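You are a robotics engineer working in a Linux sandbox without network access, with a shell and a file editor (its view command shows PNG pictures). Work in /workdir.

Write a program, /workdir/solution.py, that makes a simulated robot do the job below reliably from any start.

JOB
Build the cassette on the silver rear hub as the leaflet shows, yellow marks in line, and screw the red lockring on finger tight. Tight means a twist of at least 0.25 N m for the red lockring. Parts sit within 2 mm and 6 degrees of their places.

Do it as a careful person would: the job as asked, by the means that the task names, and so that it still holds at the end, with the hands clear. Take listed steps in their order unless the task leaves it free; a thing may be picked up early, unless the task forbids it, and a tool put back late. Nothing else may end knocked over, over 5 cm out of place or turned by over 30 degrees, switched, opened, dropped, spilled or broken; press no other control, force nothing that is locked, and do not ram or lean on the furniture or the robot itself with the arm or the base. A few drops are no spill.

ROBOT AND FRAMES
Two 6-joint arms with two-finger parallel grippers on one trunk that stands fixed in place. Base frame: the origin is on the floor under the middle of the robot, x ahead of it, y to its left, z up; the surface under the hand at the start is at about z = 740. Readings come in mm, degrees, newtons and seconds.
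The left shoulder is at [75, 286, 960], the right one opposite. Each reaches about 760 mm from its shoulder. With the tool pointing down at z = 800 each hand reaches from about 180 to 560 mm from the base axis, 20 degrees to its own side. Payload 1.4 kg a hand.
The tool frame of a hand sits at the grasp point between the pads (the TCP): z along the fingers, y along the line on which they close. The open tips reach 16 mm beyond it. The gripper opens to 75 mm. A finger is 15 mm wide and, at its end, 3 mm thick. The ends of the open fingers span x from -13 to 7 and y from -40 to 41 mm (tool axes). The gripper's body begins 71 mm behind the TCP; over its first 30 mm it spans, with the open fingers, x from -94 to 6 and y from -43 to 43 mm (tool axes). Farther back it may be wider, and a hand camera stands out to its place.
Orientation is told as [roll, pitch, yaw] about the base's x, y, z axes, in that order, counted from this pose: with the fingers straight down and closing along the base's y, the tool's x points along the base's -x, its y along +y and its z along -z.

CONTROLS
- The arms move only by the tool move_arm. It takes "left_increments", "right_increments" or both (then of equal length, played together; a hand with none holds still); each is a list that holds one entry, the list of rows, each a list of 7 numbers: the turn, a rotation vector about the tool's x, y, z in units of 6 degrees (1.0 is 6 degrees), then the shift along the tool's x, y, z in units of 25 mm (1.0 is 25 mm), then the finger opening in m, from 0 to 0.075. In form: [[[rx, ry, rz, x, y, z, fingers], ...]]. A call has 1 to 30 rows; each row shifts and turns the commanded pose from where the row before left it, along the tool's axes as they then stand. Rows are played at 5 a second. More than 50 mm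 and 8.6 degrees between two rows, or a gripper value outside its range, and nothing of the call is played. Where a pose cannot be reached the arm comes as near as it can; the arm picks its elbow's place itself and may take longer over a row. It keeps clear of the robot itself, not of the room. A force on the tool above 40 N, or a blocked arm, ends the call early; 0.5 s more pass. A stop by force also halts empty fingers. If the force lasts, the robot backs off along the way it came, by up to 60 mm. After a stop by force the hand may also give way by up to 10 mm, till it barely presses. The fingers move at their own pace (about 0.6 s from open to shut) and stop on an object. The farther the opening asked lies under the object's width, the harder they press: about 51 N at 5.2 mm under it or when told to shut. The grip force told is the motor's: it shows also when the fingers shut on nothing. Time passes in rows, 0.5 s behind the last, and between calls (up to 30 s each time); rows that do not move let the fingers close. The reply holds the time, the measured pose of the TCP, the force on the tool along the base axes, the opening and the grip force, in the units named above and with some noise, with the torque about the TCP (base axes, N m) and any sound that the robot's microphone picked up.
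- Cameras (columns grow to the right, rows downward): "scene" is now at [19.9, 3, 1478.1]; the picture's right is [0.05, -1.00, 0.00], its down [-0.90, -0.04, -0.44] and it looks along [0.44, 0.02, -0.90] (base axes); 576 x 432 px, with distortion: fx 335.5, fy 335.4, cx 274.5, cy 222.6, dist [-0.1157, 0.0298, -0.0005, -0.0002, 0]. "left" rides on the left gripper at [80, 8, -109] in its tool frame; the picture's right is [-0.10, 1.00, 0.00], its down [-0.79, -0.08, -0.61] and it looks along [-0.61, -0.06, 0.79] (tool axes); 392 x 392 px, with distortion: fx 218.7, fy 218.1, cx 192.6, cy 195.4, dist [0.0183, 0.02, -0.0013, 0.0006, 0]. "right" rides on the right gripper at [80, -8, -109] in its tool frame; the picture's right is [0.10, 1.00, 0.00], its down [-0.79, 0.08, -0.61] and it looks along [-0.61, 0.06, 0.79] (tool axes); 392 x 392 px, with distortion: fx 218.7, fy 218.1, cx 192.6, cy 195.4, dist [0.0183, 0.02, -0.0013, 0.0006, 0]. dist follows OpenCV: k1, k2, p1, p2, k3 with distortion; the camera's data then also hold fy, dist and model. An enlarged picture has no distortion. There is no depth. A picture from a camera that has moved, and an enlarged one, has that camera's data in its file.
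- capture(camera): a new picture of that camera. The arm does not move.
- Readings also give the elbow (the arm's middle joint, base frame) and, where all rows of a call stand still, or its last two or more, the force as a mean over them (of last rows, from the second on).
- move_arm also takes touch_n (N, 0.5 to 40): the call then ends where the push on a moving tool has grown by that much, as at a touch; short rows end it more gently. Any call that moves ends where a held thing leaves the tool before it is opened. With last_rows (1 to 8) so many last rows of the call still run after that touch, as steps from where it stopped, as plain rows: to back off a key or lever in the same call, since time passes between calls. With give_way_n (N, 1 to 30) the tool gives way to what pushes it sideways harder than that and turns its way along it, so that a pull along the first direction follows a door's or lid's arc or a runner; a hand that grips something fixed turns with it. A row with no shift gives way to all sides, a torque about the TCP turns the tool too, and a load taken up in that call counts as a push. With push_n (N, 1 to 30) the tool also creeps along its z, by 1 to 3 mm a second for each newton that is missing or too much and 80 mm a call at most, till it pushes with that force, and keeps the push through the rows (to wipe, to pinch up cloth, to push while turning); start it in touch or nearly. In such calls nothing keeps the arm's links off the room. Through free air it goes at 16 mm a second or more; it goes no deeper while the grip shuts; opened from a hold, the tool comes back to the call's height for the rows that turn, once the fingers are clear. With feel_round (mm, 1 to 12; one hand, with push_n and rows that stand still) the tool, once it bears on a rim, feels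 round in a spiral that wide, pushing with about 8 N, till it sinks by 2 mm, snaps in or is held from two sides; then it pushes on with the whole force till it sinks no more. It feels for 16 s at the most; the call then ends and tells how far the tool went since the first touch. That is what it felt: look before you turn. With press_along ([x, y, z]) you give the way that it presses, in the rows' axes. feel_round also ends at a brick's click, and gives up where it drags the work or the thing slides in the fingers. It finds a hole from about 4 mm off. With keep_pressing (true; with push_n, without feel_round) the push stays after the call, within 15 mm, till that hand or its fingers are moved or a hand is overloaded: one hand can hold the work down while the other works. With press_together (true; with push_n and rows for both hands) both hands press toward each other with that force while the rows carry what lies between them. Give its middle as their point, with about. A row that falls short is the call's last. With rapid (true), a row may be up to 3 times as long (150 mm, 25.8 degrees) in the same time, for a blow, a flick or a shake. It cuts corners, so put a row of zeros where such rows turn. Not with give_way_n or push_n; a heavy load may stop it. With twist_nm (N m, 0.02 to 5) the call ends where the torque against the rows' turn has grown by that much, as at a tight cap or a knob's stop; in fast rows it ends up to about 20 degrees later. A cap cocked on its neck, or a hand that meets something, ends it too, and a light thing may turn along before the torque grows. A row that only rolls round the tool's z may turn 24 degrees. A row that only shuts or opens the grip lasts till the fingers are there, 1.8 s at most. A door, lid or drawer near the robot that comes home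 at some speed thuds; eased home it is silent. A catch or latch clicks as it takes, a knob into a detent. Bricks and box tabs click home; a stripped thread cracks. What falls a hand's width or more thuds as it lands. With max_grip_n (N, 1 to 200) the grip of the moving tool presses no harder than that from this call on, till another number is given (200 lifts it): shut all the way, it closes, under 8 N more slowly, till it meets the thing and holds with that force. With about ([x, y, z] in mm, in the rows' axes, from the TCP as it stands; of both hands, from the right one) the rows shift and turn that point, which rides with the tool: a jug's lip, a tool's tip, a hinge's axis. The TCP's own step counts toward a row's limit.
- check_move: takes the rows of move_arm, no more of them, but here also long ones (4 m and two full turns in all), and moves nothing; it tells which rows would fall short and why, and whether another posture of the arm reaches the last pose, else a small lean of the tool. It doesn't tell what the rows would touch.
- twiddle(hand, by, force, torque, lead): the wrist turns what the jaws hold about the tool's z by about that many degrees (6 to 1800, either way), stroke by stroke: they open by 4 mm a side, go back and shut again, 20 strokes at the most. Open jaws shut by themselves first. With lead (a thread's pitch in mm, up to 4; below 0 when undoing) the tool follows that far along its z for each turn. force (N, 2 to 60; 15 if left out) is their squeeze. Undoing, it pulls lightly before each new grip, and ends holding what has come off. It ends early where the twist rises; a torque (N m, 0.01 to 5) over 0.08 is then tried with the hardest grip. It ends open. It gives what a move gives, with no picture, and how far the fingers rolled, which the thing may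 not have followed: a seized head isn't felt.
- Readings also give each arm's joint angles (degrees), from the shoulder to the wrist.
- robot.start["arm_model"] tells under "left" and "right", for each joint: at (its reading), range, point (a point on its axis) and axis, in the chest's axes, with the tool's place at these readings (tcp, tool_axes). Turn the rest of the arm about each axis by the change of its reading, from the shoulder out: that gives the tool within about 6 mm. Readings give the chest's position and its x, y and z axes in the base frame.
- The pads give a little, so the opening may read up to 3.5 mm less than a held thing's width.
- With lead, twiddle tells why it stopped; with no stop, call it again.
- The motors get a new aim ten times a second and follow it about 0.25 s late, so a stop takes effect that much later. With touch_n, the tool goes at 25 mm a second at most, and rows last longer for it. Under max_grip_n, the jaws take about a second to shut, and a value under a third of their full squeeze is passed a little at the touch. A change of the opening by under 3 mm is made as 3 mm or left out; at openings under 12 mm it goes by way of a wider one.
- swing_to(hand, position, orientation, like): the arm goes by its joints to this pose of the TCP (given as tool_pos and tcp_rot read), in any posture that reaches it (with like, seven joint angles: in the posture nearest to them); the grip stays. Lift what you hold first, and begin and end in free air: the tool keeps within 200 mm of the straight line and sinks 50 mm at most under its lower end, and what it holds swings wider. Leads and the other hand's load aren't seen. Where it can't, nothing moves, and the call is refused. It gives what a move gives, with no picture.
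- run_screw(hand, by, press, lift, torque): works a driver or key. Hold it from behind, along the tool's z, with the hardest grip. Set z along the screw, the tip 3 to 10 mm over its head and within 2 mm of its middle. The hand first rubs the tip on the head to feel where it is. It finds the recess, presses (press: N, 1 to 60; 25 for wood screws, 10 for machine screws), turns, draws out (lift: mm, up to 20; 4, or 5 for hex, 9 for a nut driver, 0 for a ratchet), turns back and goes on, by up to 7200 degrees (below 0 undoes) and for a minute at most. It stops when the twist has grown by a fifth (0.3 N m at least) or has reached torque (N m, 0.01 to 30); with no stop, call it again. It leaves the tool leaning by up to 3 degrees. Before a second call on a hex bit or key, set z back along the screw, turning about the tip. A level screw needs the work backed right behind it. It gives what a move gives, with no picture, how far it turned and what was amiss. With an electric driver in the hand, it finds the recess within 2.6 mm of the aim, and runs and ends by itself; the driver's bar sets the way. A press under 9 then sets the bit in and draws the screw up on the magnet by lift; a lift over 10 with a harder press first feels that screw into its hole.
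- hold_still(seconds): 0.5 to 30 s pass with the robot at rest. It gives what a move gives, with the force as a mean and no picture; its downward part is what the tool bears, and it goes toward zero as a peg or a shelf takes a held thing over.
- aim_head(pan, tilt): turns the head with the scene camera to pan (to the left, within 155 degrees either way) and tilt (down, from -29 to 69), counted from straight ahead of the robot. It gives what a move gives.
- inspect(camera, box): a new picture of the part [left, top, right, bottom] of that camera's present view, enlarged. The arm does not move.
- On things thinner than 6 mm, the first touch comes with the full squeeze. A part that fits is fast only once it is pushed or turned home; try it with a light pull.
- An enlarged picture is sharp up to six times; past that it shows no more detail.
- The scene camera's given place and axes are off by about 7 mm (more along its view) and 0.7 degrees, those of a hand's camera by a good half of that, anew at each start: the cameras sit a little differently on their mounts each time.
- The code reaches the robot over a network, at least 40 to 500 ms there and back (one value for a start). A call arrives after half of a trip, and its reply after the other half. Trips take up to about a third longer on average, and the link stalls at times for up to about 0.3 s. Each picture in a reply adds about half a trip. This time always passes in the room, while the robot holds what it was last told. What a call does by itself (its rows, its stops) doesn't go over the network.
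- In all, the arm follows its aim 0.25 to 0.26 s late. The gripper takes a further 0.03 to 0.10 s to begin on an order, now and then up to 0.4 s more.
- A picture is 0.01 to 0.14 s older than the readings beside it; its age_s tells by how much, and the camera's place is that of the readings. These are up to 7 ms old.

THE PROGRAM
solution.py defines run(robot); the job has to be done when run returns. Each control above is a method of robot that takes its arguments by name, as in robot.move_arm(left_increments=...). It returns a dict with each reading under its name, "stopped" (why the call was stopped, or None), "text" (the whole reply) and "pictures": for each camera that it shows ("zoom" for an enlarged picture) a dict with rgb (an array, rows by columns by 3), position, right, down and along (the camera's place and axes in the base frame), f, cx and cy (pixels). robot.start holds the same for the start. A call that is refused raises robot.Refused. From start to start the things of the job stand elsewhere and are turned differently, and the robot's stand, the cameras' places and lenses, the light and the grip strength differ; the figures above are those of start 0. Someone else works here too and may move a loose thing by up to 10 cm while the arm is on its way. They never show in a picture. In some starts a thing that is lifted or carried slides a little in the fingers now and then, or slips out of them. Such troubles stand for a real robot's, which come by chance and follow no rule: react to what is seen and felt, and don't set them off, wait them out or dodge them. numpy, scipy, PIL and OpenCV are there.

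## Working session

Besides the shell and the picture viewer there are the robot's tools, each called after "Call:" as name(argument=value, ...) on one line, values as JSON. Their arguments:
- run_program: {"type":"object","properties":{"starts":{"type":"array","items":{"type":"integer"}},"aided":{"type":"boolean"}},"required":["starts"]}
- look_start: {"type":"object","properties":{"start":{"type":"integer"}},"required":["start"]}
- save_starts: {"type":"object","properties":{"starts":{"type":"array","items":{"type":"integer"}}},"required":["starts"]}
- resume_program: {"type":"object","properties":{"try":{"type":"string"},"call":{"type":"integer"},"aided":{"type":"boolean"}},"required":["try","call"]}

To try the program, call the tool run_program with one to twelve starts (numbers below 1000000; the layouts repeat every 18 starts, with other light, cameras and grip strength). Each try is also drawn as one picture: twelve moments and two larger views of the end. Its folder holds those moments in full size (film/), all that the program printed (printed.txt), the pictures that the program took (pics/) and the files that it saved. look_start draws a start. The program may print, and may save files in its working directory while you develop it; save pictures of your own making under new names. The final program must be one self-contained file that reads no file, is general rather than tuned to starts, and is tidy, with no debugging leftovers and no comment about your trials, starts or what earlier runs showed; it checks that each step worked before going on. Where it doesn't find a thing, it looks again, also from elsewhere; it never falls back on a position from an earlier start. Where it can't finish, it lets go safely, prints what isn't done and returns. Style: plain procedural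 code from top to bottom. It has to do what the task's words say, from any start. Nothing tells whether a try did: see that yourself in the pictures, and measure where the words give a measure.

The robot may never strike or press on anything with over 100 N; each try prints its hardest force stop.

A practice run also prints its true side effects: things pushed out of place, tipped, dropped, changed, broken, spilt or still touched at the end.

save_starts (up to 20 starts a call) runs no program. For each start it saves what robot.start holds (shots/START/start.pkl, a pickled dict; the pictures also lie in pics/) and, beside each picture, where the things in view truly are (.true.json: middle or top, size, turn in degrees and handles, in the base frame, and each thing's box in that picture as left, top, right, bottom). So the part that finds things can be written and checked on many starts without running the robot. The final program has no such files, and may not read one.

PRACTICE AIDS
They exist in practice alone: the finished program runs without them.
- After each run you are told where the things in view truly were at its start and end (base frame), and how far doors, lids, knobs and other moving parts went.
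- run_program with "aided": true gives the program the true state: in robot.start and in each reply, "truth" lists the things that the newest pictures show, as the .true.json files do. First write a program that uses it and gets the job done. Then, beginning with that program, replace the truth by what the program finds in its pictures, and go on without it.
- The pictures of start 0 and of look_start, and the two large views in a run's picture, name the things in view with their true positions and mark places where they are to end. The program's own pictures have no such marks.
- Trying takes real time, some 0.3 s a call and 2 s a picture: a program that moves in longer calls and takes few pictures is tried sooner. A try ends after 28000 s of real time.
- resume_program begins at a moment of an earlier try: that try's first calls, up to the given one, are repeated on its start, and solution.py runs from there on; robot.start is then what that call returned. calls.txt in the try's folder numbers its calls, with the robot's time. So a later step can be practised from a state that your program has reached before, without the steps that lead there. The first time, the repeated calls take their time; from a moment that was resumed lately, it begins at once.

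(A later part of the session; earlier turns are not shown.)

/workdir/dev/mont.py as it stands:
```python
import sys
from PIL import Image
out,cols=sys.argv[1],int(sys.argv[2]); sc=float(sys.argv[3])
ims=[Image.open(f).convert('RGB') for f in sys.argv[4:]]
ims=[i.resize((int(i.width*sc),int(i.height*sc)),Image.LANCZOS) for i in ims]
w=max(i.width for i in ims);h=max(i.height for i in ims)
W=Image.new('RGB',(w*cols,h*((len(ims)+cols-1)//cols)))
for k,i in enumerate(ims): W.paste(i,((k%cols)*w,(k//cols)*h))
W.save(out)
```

```bash
cd /workdir; ls; ls dev dev/src runs; cat dev/base.py
```

```text
dev
pics
runs
shots
solution.py
start0
dev:
base.py
dv.py
e1.py
kin.py
meas.py
mont.py
mot0.py
plot.py
src
vis0.py

dev/src:
10_geom.py
20_vision.py

runs:
002_start1
003_start6
004_start0
005_start6
006_start13
007_start13
008_start0
009_start6
import numpy as np, pickle, cv2, time, os
from scipy.spatial.transform import Rotation as Rot
np.set_printoptions(precision=2,suppress=True,linewidth=180)
DOWN=np.diag([-1.,1,-1])
SIDE={'left':1,'right':-1}
def rx(a): return Rot.from_euler('x',a,degrees=True).as_matrix()
def ry(a): return Rot.from_euler('y',a,degrees=True).as_matrix()
def rz(a): return Rot.from_euler('z',a,degrees=True).as_matrix()
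def rvec(R): return np.degrees(Rot.from_matrix(R).as_rotvec())
def rmat(v): return Rot.from_rotvec(np.radians(v)).as_matrix()
def from_rpy(a): return Rot.from_euler('xyz',a,degrees=True).as_matrix()@DOWN
def to_rpy(R): return Rot.from_matrix(R@DOWN).as_euler('xyz',degrees=True)
def wrap(a): return (a+180)%360-180
R0=np.array([[0,0,1.],[0,1,0],[-1,0,0]])
LIM=np.array([[-148,173],[-88,118],[2,175],[-88,88],[2,178],[-118,118.]])
def fk(hand,q):
    s=SIDE[hand]
    A=rz(-s*q[0]); p=np.array([60,300.*s,960])+A@[20,0,0]
    A=A@ry(q[1]); p=p+A@[0,0,264]
    A=A@ry(q[2]-90); p=p+A@[245,0,60]
    A=A@ry(q[3]); p=p+A@[74,0,0]
    A=A@rz(s*(q[4]-90))@rx(-s*q[5])
    return p+A@[166.3,0,-44],A@R0
def ik(hand,p,R):
    """all elbow-up solutions; returns (q, margin, stretch)"""
    s=SIDE[hand]; A=R@R0.T
    w=p-A@[166.3,0,-44]-[60,300*s,960]
    az=np.degrees(np.arctan2(w[1],w[0])); out=[]
    B=rz(-az)@A
    pitch,yaw,roll=Rot.from_matrix(B).as_euler('YZX',degrees=True)
    u=np.hypot(w[0],w[1])-20-74*np.cos(np.radians(pitch)); v=w[2]+74*np.sin(np.radians(pitch))
    d=np.hypot(u,v); L1,L2=264,252.24
    c=np.clip((d*d-L1*L1-L2*L2)/(2*L1*L2),-1,1); e=np.arccos(c)
    q1=np.degrees(np.arctan2(u,v)-np.arctan2(L2*np.sin(e),L1+L2*c)); q2=np.degrees(e)+13.761
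    q=np.array([-s*az,q1,q2,wrap(pitch-q1-q2+90),90+s*yaw,-s*roll])
    return q,min((q-LIM[:,0]).min(),(LIM[:,1]-q).min()),d
def lean(yaw,th): return rz(yaw)@ry(-th)@DOWN
def pose(r,h): return np.array(r[h+'_tool_pos'],float),from_rpy(r[h+'_tcp_rot'])
def joints(r,h): return np.delete(np.array(r[h+'_joint angles'],float),2)
```

```bash
cd /workdir; cat dev/src/10_geom.py dev/src/20_vision.py; cat dev/dv.py; cat dev/mot0.py
```

```text
import cv2
import numpy as np
from scipy.signal import fftconvolve
from scipy.spatial.transform import Rotation

# ---------------------------------------------------------------- geometry
# Lengths are in mm and angles in degrees. A pose is a pair (position, axes).

UP = np.array([0.0, 0.0, 1.0])
HAND_DOWN = np.diag([-1.0, 1.0, -1.0])
SIDE = {"left": 1, "right": -1}
OTHER = {"left": "right", "right": "left"}


class Trouble(Exception):
    """A step that could not be completed."""


def turn(vector):
    return Rotation.from_rotvec(np.asarray(vector, float), degrees=True).as_matrix()


def turn_vector(axes):
    return Rotation.from_matrix(axes).as_rotvec(degrees=True)


def about(axis, angle):
    c, s = np.cos(np.radians(angle)), np.sin(np.radians(angle))
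    i, j = {"x": (1, 2), "y": (2, 0), "z": (0, 1)}[axis]
    axes = np.eye(3)
    axes[i, i], axes[i, j], axes[j, i], axes[j, j] = c, -s, s, c
    return axes


def norm(vector):
    return float(np.linalg.norm(vector))


def unit(vector):
    return vector / np.linalg.norm(vector, axis=-1, keepdims=True)


def wrap(angle):
    return (angle + 180) % 360 - 180


def bearing(vector):
    return float(np.degrees(np.arctan2(vector[1], vector[0])))


def polar(radius, angle, z=0.0):
    angle = np.radians(angle)
    return np.stack(np.broadcast_arrays(radius * np.cos(angle), radius * np.sin(angle), z), -1).astype(float)


def compose(a, b):
    return a[0] + a[1] @ b[0], a[1] @ b[1]


def inverse(a):
    return -a[1].T @ a[0], a[1].T


def relative(a, b):
    """Pose b in the frame of pose a."""
    return compose(inverse(a), b)


def shifted(pose, shift):
    return pose[0] + shift, pose[1]


def turned(pose, rotation, centre):
    return centre + rotation @ (pose[0] - centre), rotation @ pose[1]


def levelling(axes):
    """The least rotation that stands the z of these axes upright."""
    axis = np.cross(axes[:, 2], UP)
    return turn(axis / max(norm(axis), 1e-9) * tilt_of(axes))


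def tilt_of(axes):
    return float(np.degrees(np.arccos(np.clip(axes[2, 2], -1, 1))))


def heading(axes):
    return bearing((levelling(axes) @ axes)[:, 0])


# ---------------------------------------------------------------- fitting outlines to pictures
# A view is a picture with its camera's pose (columns: right, down, along).
# An outline is a function of the eye's place in a thing's own frame. It gives rows of
# edge point (3), edge direction (3), weight (1) for the edges that can be seen from there.


def camera_pose(picture):
    axes = np.column_stack([picture["right"], picture["down"], picture["along"]])
    return np.array(picture["position"], float), Rotation.from_matrix(axes).as_matrix()


def make_view(picture, pose):
    return {"pose": pose, "f": np.array([picture["f"], picture.get("fy", picture["f"])]),
            "centre": np.array([picture["cx"], picture["cy"]]), "dist": picture.get("dist"),
            "image": np.asarray(picture["rgb"], np.float32)}


def project(view, points):
    local = (points - view["pose"][0]) @ view["pose"][1]
    flat = local[..., :2] / np.maximum(local[..., 2:], 1.0)
    if view["dist"] is not None:
        r2 = np.minimum((flat ** 2).sum(-1, keepdims=True), 2.0)
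        flat = flat * (1 + view["dist"][0] * r2 + view["dist"][1] * r2 ** 2)
    return flat * view["f"] + view["centre"]


def in_picture(view, pixels, margin):
    size = np.array(view["image"].shape[1::-1]) - 1
    return ((pixels >= margin) & (pixels <= size - margin)).all(-1)


def sample(image, pixels):
    pixels = pixels.astype(np.float32)
    return cv2.remap(image, pixels[..., 0], pixels[..., 1], cv2.INTER_LINEAR, borderMode=cv2.BORDER_REPLICATE)


def colours(view, pose, points):
    """The colours seen at points that are given in the frame of pose."""
    pixels = project(view, points @ pose[1].T + pose[0])
    return sample(view["image"], pixels.reshape(-1, pixels.shape[-2], 2)).reshape(*points.shape[:-1], 3)


def projected_edges(view, outline, pose):
    """World points, pixels, image normals and weights of the outline's edges within the picture."""
    edges = outline((view["pose"][0] - pose[0]) @ pose[1])
    points = edges[:, :3] @ pose[1].T + pose[0]
    pixels = project(view, points)
    along = project(view, points + 0.01 * edges[:, 3:6] @ pose[1].T) - pixels
    normals = unit(along[:, ::-1] * [1, -1] + 1e-12)
    keep = in_picture(view, pixels, 3) & (edges[:, 6] > 0)
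    if "hidden" in view:
        keep &= ~view["hidden"](points)
    return points[keep], pixels[keep], normals[keep], edges[keep, 6]


def nearest_edges(view, pixels, normals, reach):
    """Distance along each normal to the clearest edge nearby, and how sure that edge is (0 to 1)."""
    steps = np.arange(-reach - 2.5, reach + 2.6, 0.5)
    line = pixels[:, None] + steps[:, None] * normals[:, None]
    side = normals[:, None, ::-1] * [1, -1]
    profile = sum(sample(view["image"], line + k * side) for k in (-1, 0, 1)) / 3
    kernel = np.arange(-4, 5) * np.exp(-0.5 * (np.arange(-4, 5) / 1.6) ** 2)
    slope = cv2.filter2D(profile, -1, (kernel / (kernel @ np.arange(-2, 2.1, 0.5)))[None])
    slope = np.linalg.norm(slope, axis=2) / np.sqrt(1.0 + profile.mean(2) / 40)
    left, middle, right = slope[:, 3:-5], slope[:, 4:-4], slope[:, 5:-3]
    peaks = np.where((middle >= left) & (middle > right), middle, 0)
    best = (np.sqrt(peaks) * np.exp(-0.5 * (steps[4:-4] / reach) ** 2)).argmax(1)
    rows = np.arange(len(best))
    a, b, c = left[rows, best], middle[rows, best], right[rows, best]
    offset = steps[4:-4][best] + 0.25 * np.clip((a - c) / np.minimum(a - 2 * b + c, -1e-6), -2, 2)
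    return offset, np.clip((peaks[rows, best] - 1.2) / 3.0, 0, 1)


def refine(views, outline, pose, slack, reaches=(6, 4, 2.5, 1.5), anchor=None):
    """Fit a pose to the edges in the views. Slack is how far it may lie from anchor, along
    and about the anchor's axes. Gives the pose and the share of the outline that was matched."""
    anchor = anchor or pose
    frame = np.kron(np.eye(2), anchor[1].T)
    stiffness = frame.T @ np.diag(1.0 / np.asarray(slack, float) ** 2) @ frame
    share = 0.0
    for reach in reaches:
        blocks = []
        for view in views:
            points, pixels, normals, weights = projected_edges(view, outline, pose)
            if len(points) < 8:
                continue
            offsets, sure = nearest_edges(view, pixels, normals, reach)
            pull = np.column_stack([((project(view, points + step) - pixels) * normals).sum(1) * 100
                                    for step in np.eye(3) * 0.01])
            blocks.append(np.column_stack([pull, np.radians(np.cross(points - pose[0], pull)), offsets, sure, weights]))
        if not blocks:
            return pose, 0.0
        blocks = np.vstack(blocks)
        slopes, offsets, sure, weights = blocks[:, :6], blocks[:, 6], blocks[:, 7], blocks[:, 8]
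        away = np.r_[pose[0] - anchor[0], turn_vector(pose[1] @ anchor[1].T)]
        step = np.zeros(6)
        for spread in np.geomspace(reach, max(reach / 5, 0.35), 6):
            trust = sure * weights / (1 + ((offsets - slopes @ step) / spread) ** 2) ** 1.5
            weighted = slopes.T * trust / (1 + spread) ** 2
            step = np.linalg.solve(weighted @ slopes + stiffness, weighted @ offsets - stiffness @ away)
        pose = pose[0] + step[:3], turn(step[3:]) @ pose[1]
        share = float((weights * sure * (np.abs(offsets - slopes @ step) < 0.8)).sum() / weights.sum())
    return pose, share


def edge_maps(view):
    """Half-size maps of edge strength for twelve edge directions."""
    if "edge maps" not in view:
        image = cv2.GaussianBlur(view["image"], (0, 0), 1.0)
        scale = 8 * np.sqrt(1.0 + image.mean(2, keepdims=True) / 40)
        dx, dy = cv2.Sobel(image, -1, 1, 0) / scale, cv2.Sobel(image, -1, 0, 1) / scale
        xx, xy, yy = (dx * dx).sum(2), (dx * dy).sum(2), (dy * dy).sum(2)
        total = xx + yy + 1e-6
        maps = []
        for c, s, _ in polar(1, np.arange(0, 180, 15)):
            part = (c * c * xx + 2 * c * s * xy + s * s * yy) / total
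            strength = (part ** 4 * total / (total + 6.0)).astype(np.float32)
            maps.append(cv2.GaussianBlur(strength, (0, 0), 1.2)[::2, ::2])
        view["edge maps"] = np.array(maps)
    return view["edge maps"]


def search(view, outline, guesses, span, keep=4):
    """Slide each guessed pose across the line of sight by up to span; give the best few."""
    eye = view["pose"][0]
    depth = (guesses[0][0] - eye) @ view["pose"][1][:, 2]
    reach = int(span * view["f"][0] / depth / 2) + 1
    maps = np.pad(edge_maps(view), ((0, 0), (reach, reach), (reach, reach)))
    found = []
    for pose in guesses:
        _, pixels, normals, weights = projected_edges(view, outline, pose)
        if len(pixels) < 8:
            continue
        picks = np.linspace(0, len(pixels) - 1, min(len(pixels), 200)).astype(int)
        bins = np.round(np.arctan2(normals[:, 1], normals[:, 0]) / np.radians(15)).astype(int) % 12
        cells = np.round(pixels / 2).astype(int)
        score = sum(weights[i] * maps[bins[i], cells[i, 1]:cells[i, 1] + 2 * reach + 1,
                                      cells[i, 0]:cells[i, 0] + 2 * reach + 1] for i in picks)
        row, column = np.unravel_index(score.argmax(), score.shape)
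        sight = (pose[0] - eye) @ view["pose"][1]
        moved = sight + np.r_[2 * (np.array([column, row]) - reach) * sight[2] / view["f"], 0]
        swing = turn(view["pose"][1] @ np.degrees(np.cross(unit(sight), unit(moved))))
        found.append((score.max() / weights[picks].sum(), (eye + view["pose"][1] @ moved, swing @ pose[1])))
    return [pose for _, pose in sorted(found, key=lambda item: -item[0])[:keep]]


def guesses_round(view, pose, depth, tilt, spin):
    """Poses spread along the line of sight, tipped toward the eye, and spun about their z."""
    sight = unit(pose[0] - view["pose"][0])
    across = unit(np.cross(sight, pose[1][:, 2]))

    def spread(span, step):
        count = int(np.ceil(span / step - 0.5))
        return np.arange(-count, count + 1) * step

    distance = norm(pose[0] - view["pose"][0])
    return [(pose[0] + d * sight, turn(t * across) @ turn(r * sight) @ pose[1] @ about("z", s))
            for d in spread(depth, 0.03 * distance) for t in spread(tilt, 2.5)
            for r in spread(tilt, 4.0) for s in spread(spin, 3.5)]


def locate(views, outline, pose, slack, span, depth=0.0, tilt=0.0, spin=0.0):
    """Search for the outline near pose in each view, then fit it to all of them."""
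    starts = [pose]
    for view in views:
        starts += search(view, outline, guesses_round(view, pose, depth, tilt, spin), span)
    fits = [refine(views, outline, start, slack, (6, 4, 4, 2.5, 1.5), pose) for start in starts]
    return max(fits, key=lambda fit: fit[1])


import sys,glob,json,pickle,time
sys.path.insert(0,'/workdir/dev')
for f in sorted(glob.glob('/workdir/dev/src/*.py')): exec(compile(open(f).read(),f,'exec'))
from plot import panel,grid
from PIL import Image
np.set_printoptions(precision=2,suppress=True,linewidth=180)
def loadpic(f):
    p=json.load(open(f.replace('.png','.json')))
    p={k:(np.array(v) if isinstance(v,list) else v) for k,v in p.items()}
    p['rgb']=np.array(Image.open(f).convert('RGB')); return p
def loadview(f):
    p=loadpic(f); return make_view(p,camera_pose(p))
def overlay(view,items,sc=1.5,gam=.7,rad=6):
    im=cv2.resize(((view['image']/255.)**gam*255).astype(np.uint8),None,fx=sc,fy=sc,interpolation=cv2.INTER_CUBIC)
    for outline,pose in items:
        P,u,n,w=projected_edges(view,outline,pose)
        if not len(P): continue
        o,s=nearest_edges(view,u,n,1.5)
        for a,b,c in zip(u,o,s):
            cv2.circle(im,tuple(int(round((v+.5)*sc*8-4)) for v in a),rad,(0,255,0) if abs(b)<.8 and c>.3 else (255,0,0),-1,cv2.LINE_AA,3)
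    return im
def fit_shape(views,poses,make,th,free,slack,reaches=(3,2,1.5,1.5)):
    """alternate: linearised joint fit of shape and poses"""
    th=dict(th); poses=list(poses)
    for reach in reaches:
        rows=[];nv=len(views);nf=len(free)
        for j,(v,p) in enumerate(zip(views,poses)):
            eye=(v['pose'][0]-p[0])@p[1]; E=make(th)(eye)
            X=E[:,:3]@p[1].T+p[0]; u=project(v,X); t=project(v,X+.01*E[:,3:6]@p[1].T)-u; n=unit(t[:,::-1]*[1,-1]+1e-12)
            ok=in_picture(v,u,3)&(E[:,6]>0)
            o,s=nearest_edges(v,u,n,reach)
            pull=np.column_stack([((project(v,X+d)-u)*n).sum(1)*100 for d in np.eye(3)*.01])
            J=np.zeros((len(X),nf+6*nv)); J[:,nf+6*j:nf+6*j+6]=np.c_[pull,np.radians(np.cross(X-p[0],pull))]
            for k,key in enumerate(free):
                t2=dict(th);t2[key]+=1e-6; E2=make(t2)(eye)
                J[:,k]=(((E2[:,:3]-E[:,:3])@p[1].T)*pull).sum(1)*1e6
            rows.append(np.c_[J,o,s*E[:,6]][ok])
        A=np.vstack(rows);J,o,w=A[:,:-2],A[:,-2],A[:,-1];x=np.zeros(J.shape[1])
        K=np.diag(np.r_[np.ones(nf)*.3,np.tile(1/np.array(slack,float)**2,nv)])
        for sp in np.geomspace(reach,.4,8):
            W=J.T*(w/(1+((o-J@x)/sp)**2)**1.5); x=np.linalg.solve(W@J+K,W@o)
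        for k,key in enumerate(free): th[key]=float(th[key]+x[k])
        poses=[(p[0]+x[nf+6*j:][:3],turn(x[nf+6*j+3:][:3])@p[1]) for j,p in enumerate(poses)]
    print({k:round(v,2) for k,v in th.items()},'share',round(float((w*(abs(o-J@x)<.8)).sum()/w.sum()),2))
    return th,poses
CMD={};WID={'left':75,'right':75};LOG=[]
def log(tag,r):
    LOG.append((tag,r)); return r
def dump(): pickle.dump(LOG,open('log.pkl','wb'))
def rows_to(hand,p,R,w,step=25,turn=6,n=None):
    p0,Ra=CMD[hand]; v=rvec(Ra.T@R)
    n=n or int(max(1,np.ceil(np.linalg.norm(p-p0)/step),np.ceil(np.linalg.norm(v)/turn)))
    out=[];A=Ra
    for i in range(n):
        out.append([*(v/n/6),*(A.T@(p-p0)/n/25),w/1000]); A=A@rmat(v/n)
    CMD[hand]=(np.array(p,float),R);WID[hand]=w
    return [[float(x) for x in r] for r in out]
def go(robot,hand,p,R=None,w=None,hold=0,step=25,turn=6,n=None,**kw):
    R=CMD[hand][1] if R is None else R; w=WID[hand] if w is None else w
    rows=rows_to(hand,np.array(p,float),R,w,step,turn,n)+[[0,0,0,0,0,0,w/1000]]*hold
    for i in range(0,len(rows),30):
        r=robot.move_arm(**{hand+'_increments':[rows[i:i+30]]},**kw)
        if r['stopped']: print('STOP',r['stopped'])
    return r
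def swing(robot,hand,p,R):
    q=ik(hand,p,R)[0]
    r=robot.swing_to(hand=hand,position=[float(x) for x in p],orientation=[float(x) for x in to_rpy(R)],like=[float(x) for x in np.insert(q,2,0)])
    CMD[hand]=(np.array(p,float),R); return r
def err(r,h):
    p,R=pose(r,h); pc,Rc=CMD[h]
    return f"dp {p-pc} dR {rvec(R@Rc.T)} dq {ik(h,p,R)[0]-ik(h,pc,Rc)[0]} F {r[h+'_wrist_force']} w {r[h+'_width']}"
def project(pic,X):
    d=np.atleast_2d(X)-pic['position']; z=d@pic['along']; x=d@pic['right']/z; y=d@pic['down']/z
    if 'dist' in pic:
        k=pic['dist'];r2=x*x+y*y;g=1+k[0]*r2+k[1]*r2*r2+k[4]*r2**3
        x,y=x*g+2*k[2]*x*y+k[3]*(r2+2*x*x),y*g+k[2]*(r2+2*y*y)+2*k[3]*x*y
    return np.c_[pic['f']*x+pic['cx'],pic.get('fy',pic['f'])*y+pic['cy']]
def zoom_at(robot,cam,X,size):
    pic=robot.capture(camera=cam)['pictures'][cam]
    u=project(pic,X)[0]; h=size/2*pic['f']/((np.array(X)-pic['position'])@pic['along'])
    H,W=pic['rgb'].shape[:2]
    return log('zoom',robot.inspect(camera=cam,box=[float(max(0,u[0]-h)),float(max(0,u[1]-h)),float(min(W,u[0]+h)),float(min(H,u[1]+h))]))
def cam_tool(h):
    s=SIDE[h]; return np.array([80,8.*s,-109]),np.array([-.61,-.06*s,.79])
def view_pose(h,X,C,tipz):
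    c,a=cam_tool(h); best=None; X=np.array(X,float);C=np.array(C,float)
    v=(X-C)/np.linalg.norm(X-C)
    for yaw in range(-180,180,10):
        for th in range(-40,61,5):
            R=lean(yaw,th); p=C-R@c
            off=np.degrees(np.arccos(v@R@a))
            vt=R.T@v
            if off>30 or vt[0]>-0.0 +0.2 or vt[0]<-0.5 or p[2]<tipz: continue
            q,m,d=ik(h,p,R)
            sc=min(m,(510-d)/2,15)-off*.3
            if m>3 and d<508 and (best is None or sc>best[0]): best=(sc,p,R,yaw,th,off)
    print('view',best and best[3:])
    return best and best[1:3]
def jmove(robot,h,p,R,w=None,hold=2,**kw):
    """joint-space line"""
    w=WID[h] if w is None else w
    qa=ik(h,*CMD[h])[0]; qb=ik(h,np.array(p,float),R)[0]
    n=int(max(1,np.ceil(max(np.abs(qb-qa).max()/4,np.linalg.norm(p-CMD[h][0])/25,np.linalg.norm(rvec(R@CMD[h][1].T))/5))))
    rows=[]
    for i in range(1,n+1): rows+=rows_to(h,*fk(h,qa+(qb-qa)*i/n),w,45,8)
    rows+=[[0,0,0,0,0,0,w/1000]]*hold
    for i in range(0,len(rows),30):
        r=robot.move_arm(**{h+'_increments':[rows[i:i+30]]},**kw)
        if r['stopped']: print('STOP',r['stopped'])
    return r
```

```bash
cd /workdir; cat dev/e1.py; cat dev/vis0.py; cat dev/plot.py; ls /tmp/*.py /tmp/*.pkl; cat /tmp/t.py; cat /tmp/t2.py
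```

```text
def run(robot):
    for h in SIDE:
        swing(robot,h,np.array([380,520*SIDE[h],960.]),lean(20*SIDE[h],10))
        for w in (75,40,0):
            r=go(robot,h,CMD[h][0],w=w,hold=5); log('m',r)
            pic=robot.capture(camera=h)['pictures'][h]
            p,R=pose(r,h)
            for s in ((1,-1) if w else (0,)):
                u=project(pic,p+R@[3,s*w/2,4])[0]
                log((h,w,s),robot.inspect(camera=h,box=[float(v) for v in (u[0]-36,u[1]-36,u[0]+36,u[1]+36)]))
    dump()
def teeth(N):
    P=360/N; Rp=6.35/np.sin(np.pi/N)
    a=np.array([-.075,.075,.305,.5,.695])*P+90+P/2; r=Rp+np.array([2,2,-3.5,-4.45,-3.5])
    return np.vstack([pol(r,a+k*P) for k in range(N)])
import numpy as np, cv2
from PIL import Image
COL=[(220,0,0),(0,150,0),(0,0,220),(200,120,0),(150,0,150),(0,150,150),(90,90,90)]
def panel(x,Y,title='',w=320,h=260,line=True):
    Y=np.asarray(Y,float); Y=Y[:,None] if Y.ndim==1 else Y; x=np.asarray(x,float)
    im=np.full((h,w,3),255,np.uint8); x0,x1=x.min(),x.max()+1e-6; y0,y1=np.nanmin(Y),np.nanmax(Y)+1e-6
    fx=lambda v:int(35+(v-x0)/(x1-x0)*(w-45)); fy=lambda v:int(h-20-(v-y0)/(y1-y0)*(h-40))
    def ticks(a,b):
        s=10**np.floor(np.log10((b-a)/3)); s*=5 if (b-a)/s>15 else 2 if (b-a)/s>8 else 1
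        return np.arange(np.ceil(a/s)*s,b,s)
    for t in ticks(x0,x1): cv2.line(im,(fx(t),15),(fx(t),h-15),(220,)*3); cv2.putText(im,f'{t:.4g}' if abs(t)>1e-9 else '0',(fx(t)-10,h-3),0,.33,(0,0,0))
    for t in ticks(y0,y1): cv2.line(im,(30,fy(t)),(w,fy(t)),(220,)*3); cv2.putText(im,f'{t:.4g}' if abs(t)>1e-9 else '0',(0,fy(t)+3),0,.33,(0,0,0))
    for k in range(Y.shape[1]):
        P=[(fx(a),fy(b)) for a,b in zip(x,Y[:,k]) if np.isfinite(b)]
        if line: cv2.polylines(im,[np.array(P)],False,COL[k%7],1,cv2.LINE_AA)
        for p in P: cv2.circle(im,p,1 if line else 2,COL[k%7],-1)
    cv2.putText(im,title,(40,12),0,.42,(0,0,0)); return im
def grid(ps,cols,f='/workdir/pics/a.png'):
    h=max(p.shape[0] for p in ps);w=max(p.shape[1] for p in ps)
    W=np.zeros((h*((len(ps)+cols-1)//cols),w*cols,3),np.uint8)
    for k,p in enumerate(ps): W[k//cols*h:,k%cols*w:][:p.shape[0],:p.shape[1]]=p
    Image.fromarray(W).save(f)
/tmp/hub.pkl
/tmp/rec.pkl
/tmp/sp.pkl
/tmp/t.py
/tmp/t2.py
exec(open('dev/dv.py').read())
def line(a,b,n,w=1.):
    a,b=np.array(a,float),np.array(b,float); f=(np.arange(n)+.5)[:,None]/n
    return np.c_[a+(b-a)*f,np.tile(unit(b-a),(n,1)),np.full(n,w)]
def make(t,w=75):
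    def o(eye):
        E=[]
        for s in (1,-1):
            y=w/2+t['g']
            E+=[line([7,s*(y+t['t1']),14.5],[7,s*(y+t['t2']),t['zk']],12),line([7,s*(y+t['t2']),t['zk']],[7,s*(y+t['t3']),-28],12),
                line([4.5,s*y,t['zt']],[t['xb']+1,s*y,t['zt']],6),line([t['xb'],s*y,t['zt']],[t['xc'],s*y,-6],14),
                line([7,s*(y+1.4),15.6],[7,s*(y+1.8),15.6],2,3.)]
        return np.vstack(E)
    return o
th=dict(t1=2.83,t2=7.54,zk=-12,t3=14.8,xb=-4.4,xc=-23,zt=15.7,g=0)
L=pickle.load(open('runs/009_start6/log.pkl','rb'))
V={}
for tag,r in L:
    if tag=='m': last=r; continue
    h,w,s=tag
    pic=r['pictures']['zoom']; tool=(np.array(last[h+'_tool_pos']),Rotation.from_euler('xyz',last[h+'_tcp_rot'],degrees=True).as_matrix()@HAND_DOWN)
    V.setdefault(h,[]).append({**make_view(pic,relative(tool,camera_pose(pic))),'w':w})
# merge both pictures of a hand by fitting alternately
from scipy.optimize import least_squares
poses={}
for h,vs in V.items():
    poses[h],sh=locate(vs[:2],make(th),(np.zeros(3),np.eye(3)),[4,4,4,.4,.4,.4],8,depth=5); print(h,poses[h][0],sh)
keys=['t1','t2','zk','t3','xb','xc']
for reach in (8,8,5,3,2,1.5):
    D=[]
    for h,vs in V.items():
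        for v in vs:
            E=make(th,v['w'])(0);E[:,6]*=(v['w']>0)|(E[:,0]==7);p=poses[h];X=E[:,:3]@p[1].T+p[0];u=project(v,X);n=unit((project(v,X+.01*E[:,3:6]@p[1].T)-u)[:,::-1]*[1,-1]);o,s=nearest_edges(v,u,n,reach)
            D.append((h,v,u+o[:,None]*n,n,s*in_picture(v,u,3)*E[:,6]**.5))
    def un(x): return {**th,**dict(zip(keys,x))},{h:(x[6+6*i:9+6*i],turn(x[9+6*i:12+6*i])) for i,h in enumerate(V)}
    def res(x):
        t,P=un(x);E=make(t)(0)
        return np.concatenate([((project(v,make(t,v['w'])(0)[:,:3]@P[h][1].T+P[h][0])-e)*n).sum(1)*s for h,v,e,n,s in D]+[x[6:]/np.tile([4,4,4,.3,.3,.3],2)*.5])
    x=least_squares(res,np.r_[[th[k] for k in keys],np.concatenate([np.r_[poses[h][0],turn_vector(poses[h][1])] for h in V])],loss='soft_l1',f_scale=.5).x
    th,poses=un(x)
print(x)
grid([overlay(v,[(make(th,v['w']),poses[h])],1,rad=10) for h,vs in V.items() for v in vs],5)
print(np.percentile(abs(res(x)),[50,80,95]))
for h,vs in V.items(): print(h,locate(vs[:2],make(th),(np.zeros(3),np.eye(3)),[4,4,4,.4,.4,.4],8,depth=5))
import sys; sys.path.insert(0,'dev')
from meas import *
import glob
Z6=sorted(glob.glob('runs/006_start13/pics/*zoom.png'));Z7=sorted(glob.glob('runs/007_start13/pics/*zoom.png'));Z4=sorted(glob.glob('runs/004_start0/pics/*zoom.png'));Z3=sorted(glob.glob('runs/003_start6/pics/*zoom.png'))
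fs=[Z7[0],Z7[1],Z7[2],Z4[0],Z4[1],Z3[5]]
pics=[load(f) for f in fs]
top=[(194,177),(200,195),(205,208),(183,225),(182,203),(301,75)]
def model(t):
    A=np.arange(0,360,8.)
    return cat(circ(t['ra'],t['za'],A[::2]),circ(t['rn'],t['zn'],A),circ(t['ri'],0,A),circ(t['rf'],t['zf'],A[::1]),*[circ(t['h'],t['zf'],np.arange(0,360,60.),pol(t['rh'],t['ah']+22.5*k)) for k in range(16)])
th=dict(ra=4.2,za=7.,rn=7.6,zn=1.,ri=14.5,rf=29.,zf=-41.,h=1.3,rh=25.,ah=0.)
poses=[]
ims=[]
for pic,u in zip(pics,top):
    H=np.array([435,95,888.]) if len(poses)<3 else np.array([435,-5,888.]) if len(poses)<5 else np.array([535,-55,888.])
    d=ray(pic,u); p=pic['position']+d*((H-pic['position'])@pic['along'])
    # rotate the hub with the viewing error
    a=(H-pic['position']);a/=np.linalg.norm(a); b=d/np.linalg.norm(d); R=rmat(np.degrees(np.cross(a,b)))@rz(180)
    poses.append((p-7*R[:,2],R))
    ims.append(draw(pic,model(th)[0]@R.T+poses[-1][0],1.6,.6)[:627,:627] if len(poses)<6 else draw(pic,model(th)[0]@R.T+poses[-1][0],3,.6)[100:727,580:1207])
save(np.vstack([np.hstack(ims[:3]),np.hstack(ims[3:])]))
def vis(t,c,X):
    d=c-X; ok=np.ones(len(X),bool)
    for z,r in [(zz,18.5) for zz in np.arange(-34,1,3.)]+[(t['za'],5.3),(t['za']-3,5.3),(t['zn']-.5,8.5),(-35,21.5)]:
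        s=(z-X[:,2])/d[:,2]; P=X+d*s[:,None]
        hid=(s>1e-3)&(np.hypot(P[:,0],P[:,1])<r)
        if r>18: hid&=X[:,2]<-20
        ok&=~hid
    return ok
th['zf']=-39.5
from scipy.optimize import minimize
newp=[]
for pic,(p,R) in zip(pics,poses):
    X,T=model(th); v=vis(th,R.T@(pic['position']-p),X); X=X[v];T=T[v]; best=None
    g=cv2.cvtColor(pic['rgb'],cv2.COLOR_RGB2GRAY).astype(float); gx=gaussian_filter(g,1.2,order=(0,1)); gy=gaussian_filter(g,1.2,order=(1,0))
    for a in np.arange(-8,8.1,1):
     for b in np.arange(-8,8.1,1):
      for c in np.arange(-6,6.1,2):
       for s in (-6,-3,0,3,6):
        Q=R@rmat([a,b,c]); pp=p+s*(p-pic['position'])/np.linalg.norm(p-pic['position'])
        u=project(pic,X@Q.T+pp); t=project(pic,(X+.01*T)@Q.T+pp)-u; t/=np.linalg.norm(t,axis=1)[:,None]
        i=np.round(u).astype(int).clip(0,391)
        sc=np.sqrt(np.abs(gx[i[:,1],i[:,0]]*t[:,1]-gy[i[:,1],i[:,0]]*t[:,0])).sum()
        if best is None or sc>best[0]: best=(sc,pp,Q)
    newp.append(best[1:])
th,ps,r=fit(pics,newp,model,th,Ls=(5,4,3,2,2),free=['ra','za','rn','zn','ri','zf','h','rh'],vis=vis,gam=.6)
print(th,r)
for p,R in ps: print(p,rvec(R@rz(180)))
pickle.dump((fs,ps,th),open('/tmp/hub.pkl','wb'))
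ims=[]
for j,(pic,(p,R)) in enumerate(zip(pics,ps)):
    X=model(th)[0]; X=X[vis(th,R.T@(pic['position']-p),X)]
    ims.append(draw(pic,X@R.T+p,1.6,.6)[:627,:627] if j<5 else draw(pic,X@R.T+p,3,.6)[100:727,580:1207])
save(np.vstack([np.hstack(ims[:3]),np.hstack(ims[3:])]))
# unwrapped side of the freehub and its top
rows=[]
for j in (2,3):
  for r in (15.7,17.):
    pic=pics[j];p,R=ps[j]; c=R.T@(pic['position']-p); a0=round(np.degrees(np.arctan2(c[1],c[0]))/10)*10
    zz,aa=np.meshgrid(np.arange(2,-42,-.1),np.arange(a0-75,a0+75,.333),indexing='ij')
    u=project(pic,pol(r,aa.ravel(),zz.ravel())@R.T+p).astype(np.float32).reshape(*zz.shape,2)
    im=((cv2.remap(pic['rgb'],u[...,0],u[...,1],cv2.INTER_CUBIC)/255.)**.4*255).astype(np.uint8)
    im[20::100,::4]=255; im[::6,15::30]=255; rows.append(im); print(j,r,a0)
top=((polar(pics[0],*ps[0],13,18.5,.04,a0=-180,a1=180,da=.2)/255.)**.6*255).astype(np.uint8)
top2=((polar(pics[0],*ps[0],13,18.5,.04,z=-1,a0=-180,a1=180,da=.2)/255.)**.6*255).astype(np.uint8)
for t in(top,top2):
    t[::4,::100]=255
    for r in (14,15,16,17): t[int((18.5-r)/.04),::5]=(255,0,0)
save(np.vstack([np.hstack(rows)[:,:1800],top,top2]),'pics/b.png')
```

View /workdir/start0/pics/000_scene.png

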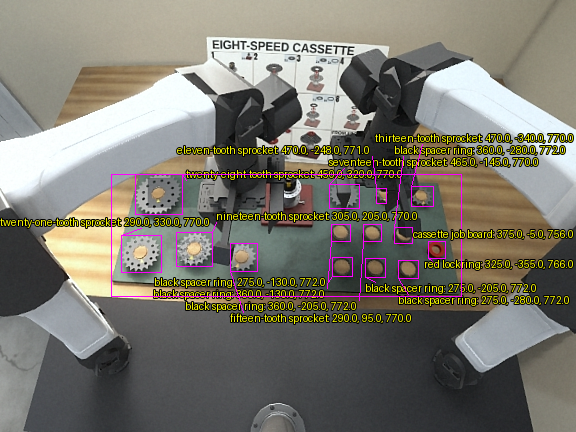

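```bash
cd /workdir; ls runs/003_start6/pics runs/006_start13/pics runs/007_start13/pics runs/004_start0/pics | grep -v json | tr '\n' ' '; python3 dev/mont.py pics/a.png 3 1 $(ls runs/003_start6/pics/*zoom.png | head -9)
```

```text
runs/003_start6/pics: 000_left.png 000_right.png 000_scene.png 001_zoom.png 002_zoom.png 003_zoom.png 004_zoom.png 005_zoom.png 006_zoom.png 007_zoom.png 008_zoom.png 009_zoom.png 010_zoom.png 012_zoom.png  runs/004_start0/pics: 000_left.png 000_right.png 000_scene.png 079_right.png 080_zoom.png 082_right.png 083_zoom.png 085_right.png 086_zoom.png  runs/006_start13/pics: 000_left.png 000_right.png 000_scene.png 004_left.png 005_left.png 006_zoom.png 010_left.png 011_left.png 012_zoom.png 013_left.png 014_zoom.png 019_left.png 020_left.png 021_zoom.png 022_left.png 023_zoom.png 028_left.png 029_left.png 030_zoom.png 031_left.png 032_zoom.png  runs/007_start13/pics: 000_left.png 000_right.png 000_scene.png 007_left.png 008_left.png 009_zoom.png 015_left.png 016_left.png 017_zoom.png 022_left.png 023_left.png 024_zoom.png 029_left.png 030_left.png 031_zoom.png 032_left.png 033_zoom.png 038_left.png 039_left.png 040_zoom.png 041_left.png 042_zoom.png 048_left.png 049_left.png 050_zoom.png 051_left.png 052_zoom.png 059_right.png 060_right.png 061_zoom.png 067_right.png 068_right.png 069_zoom.png 074_right.png 075_right.png 076_zoom.png 081_right.png 082_right.png 084_zoom.png 089_right.png 090_right.png 091_zoom.png 096_right.png 097_right.png 098_zoom.png 103_right.png 104_right.png 105_zoom.png 110_right.png 111_right.png 112_zoom.png 
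```

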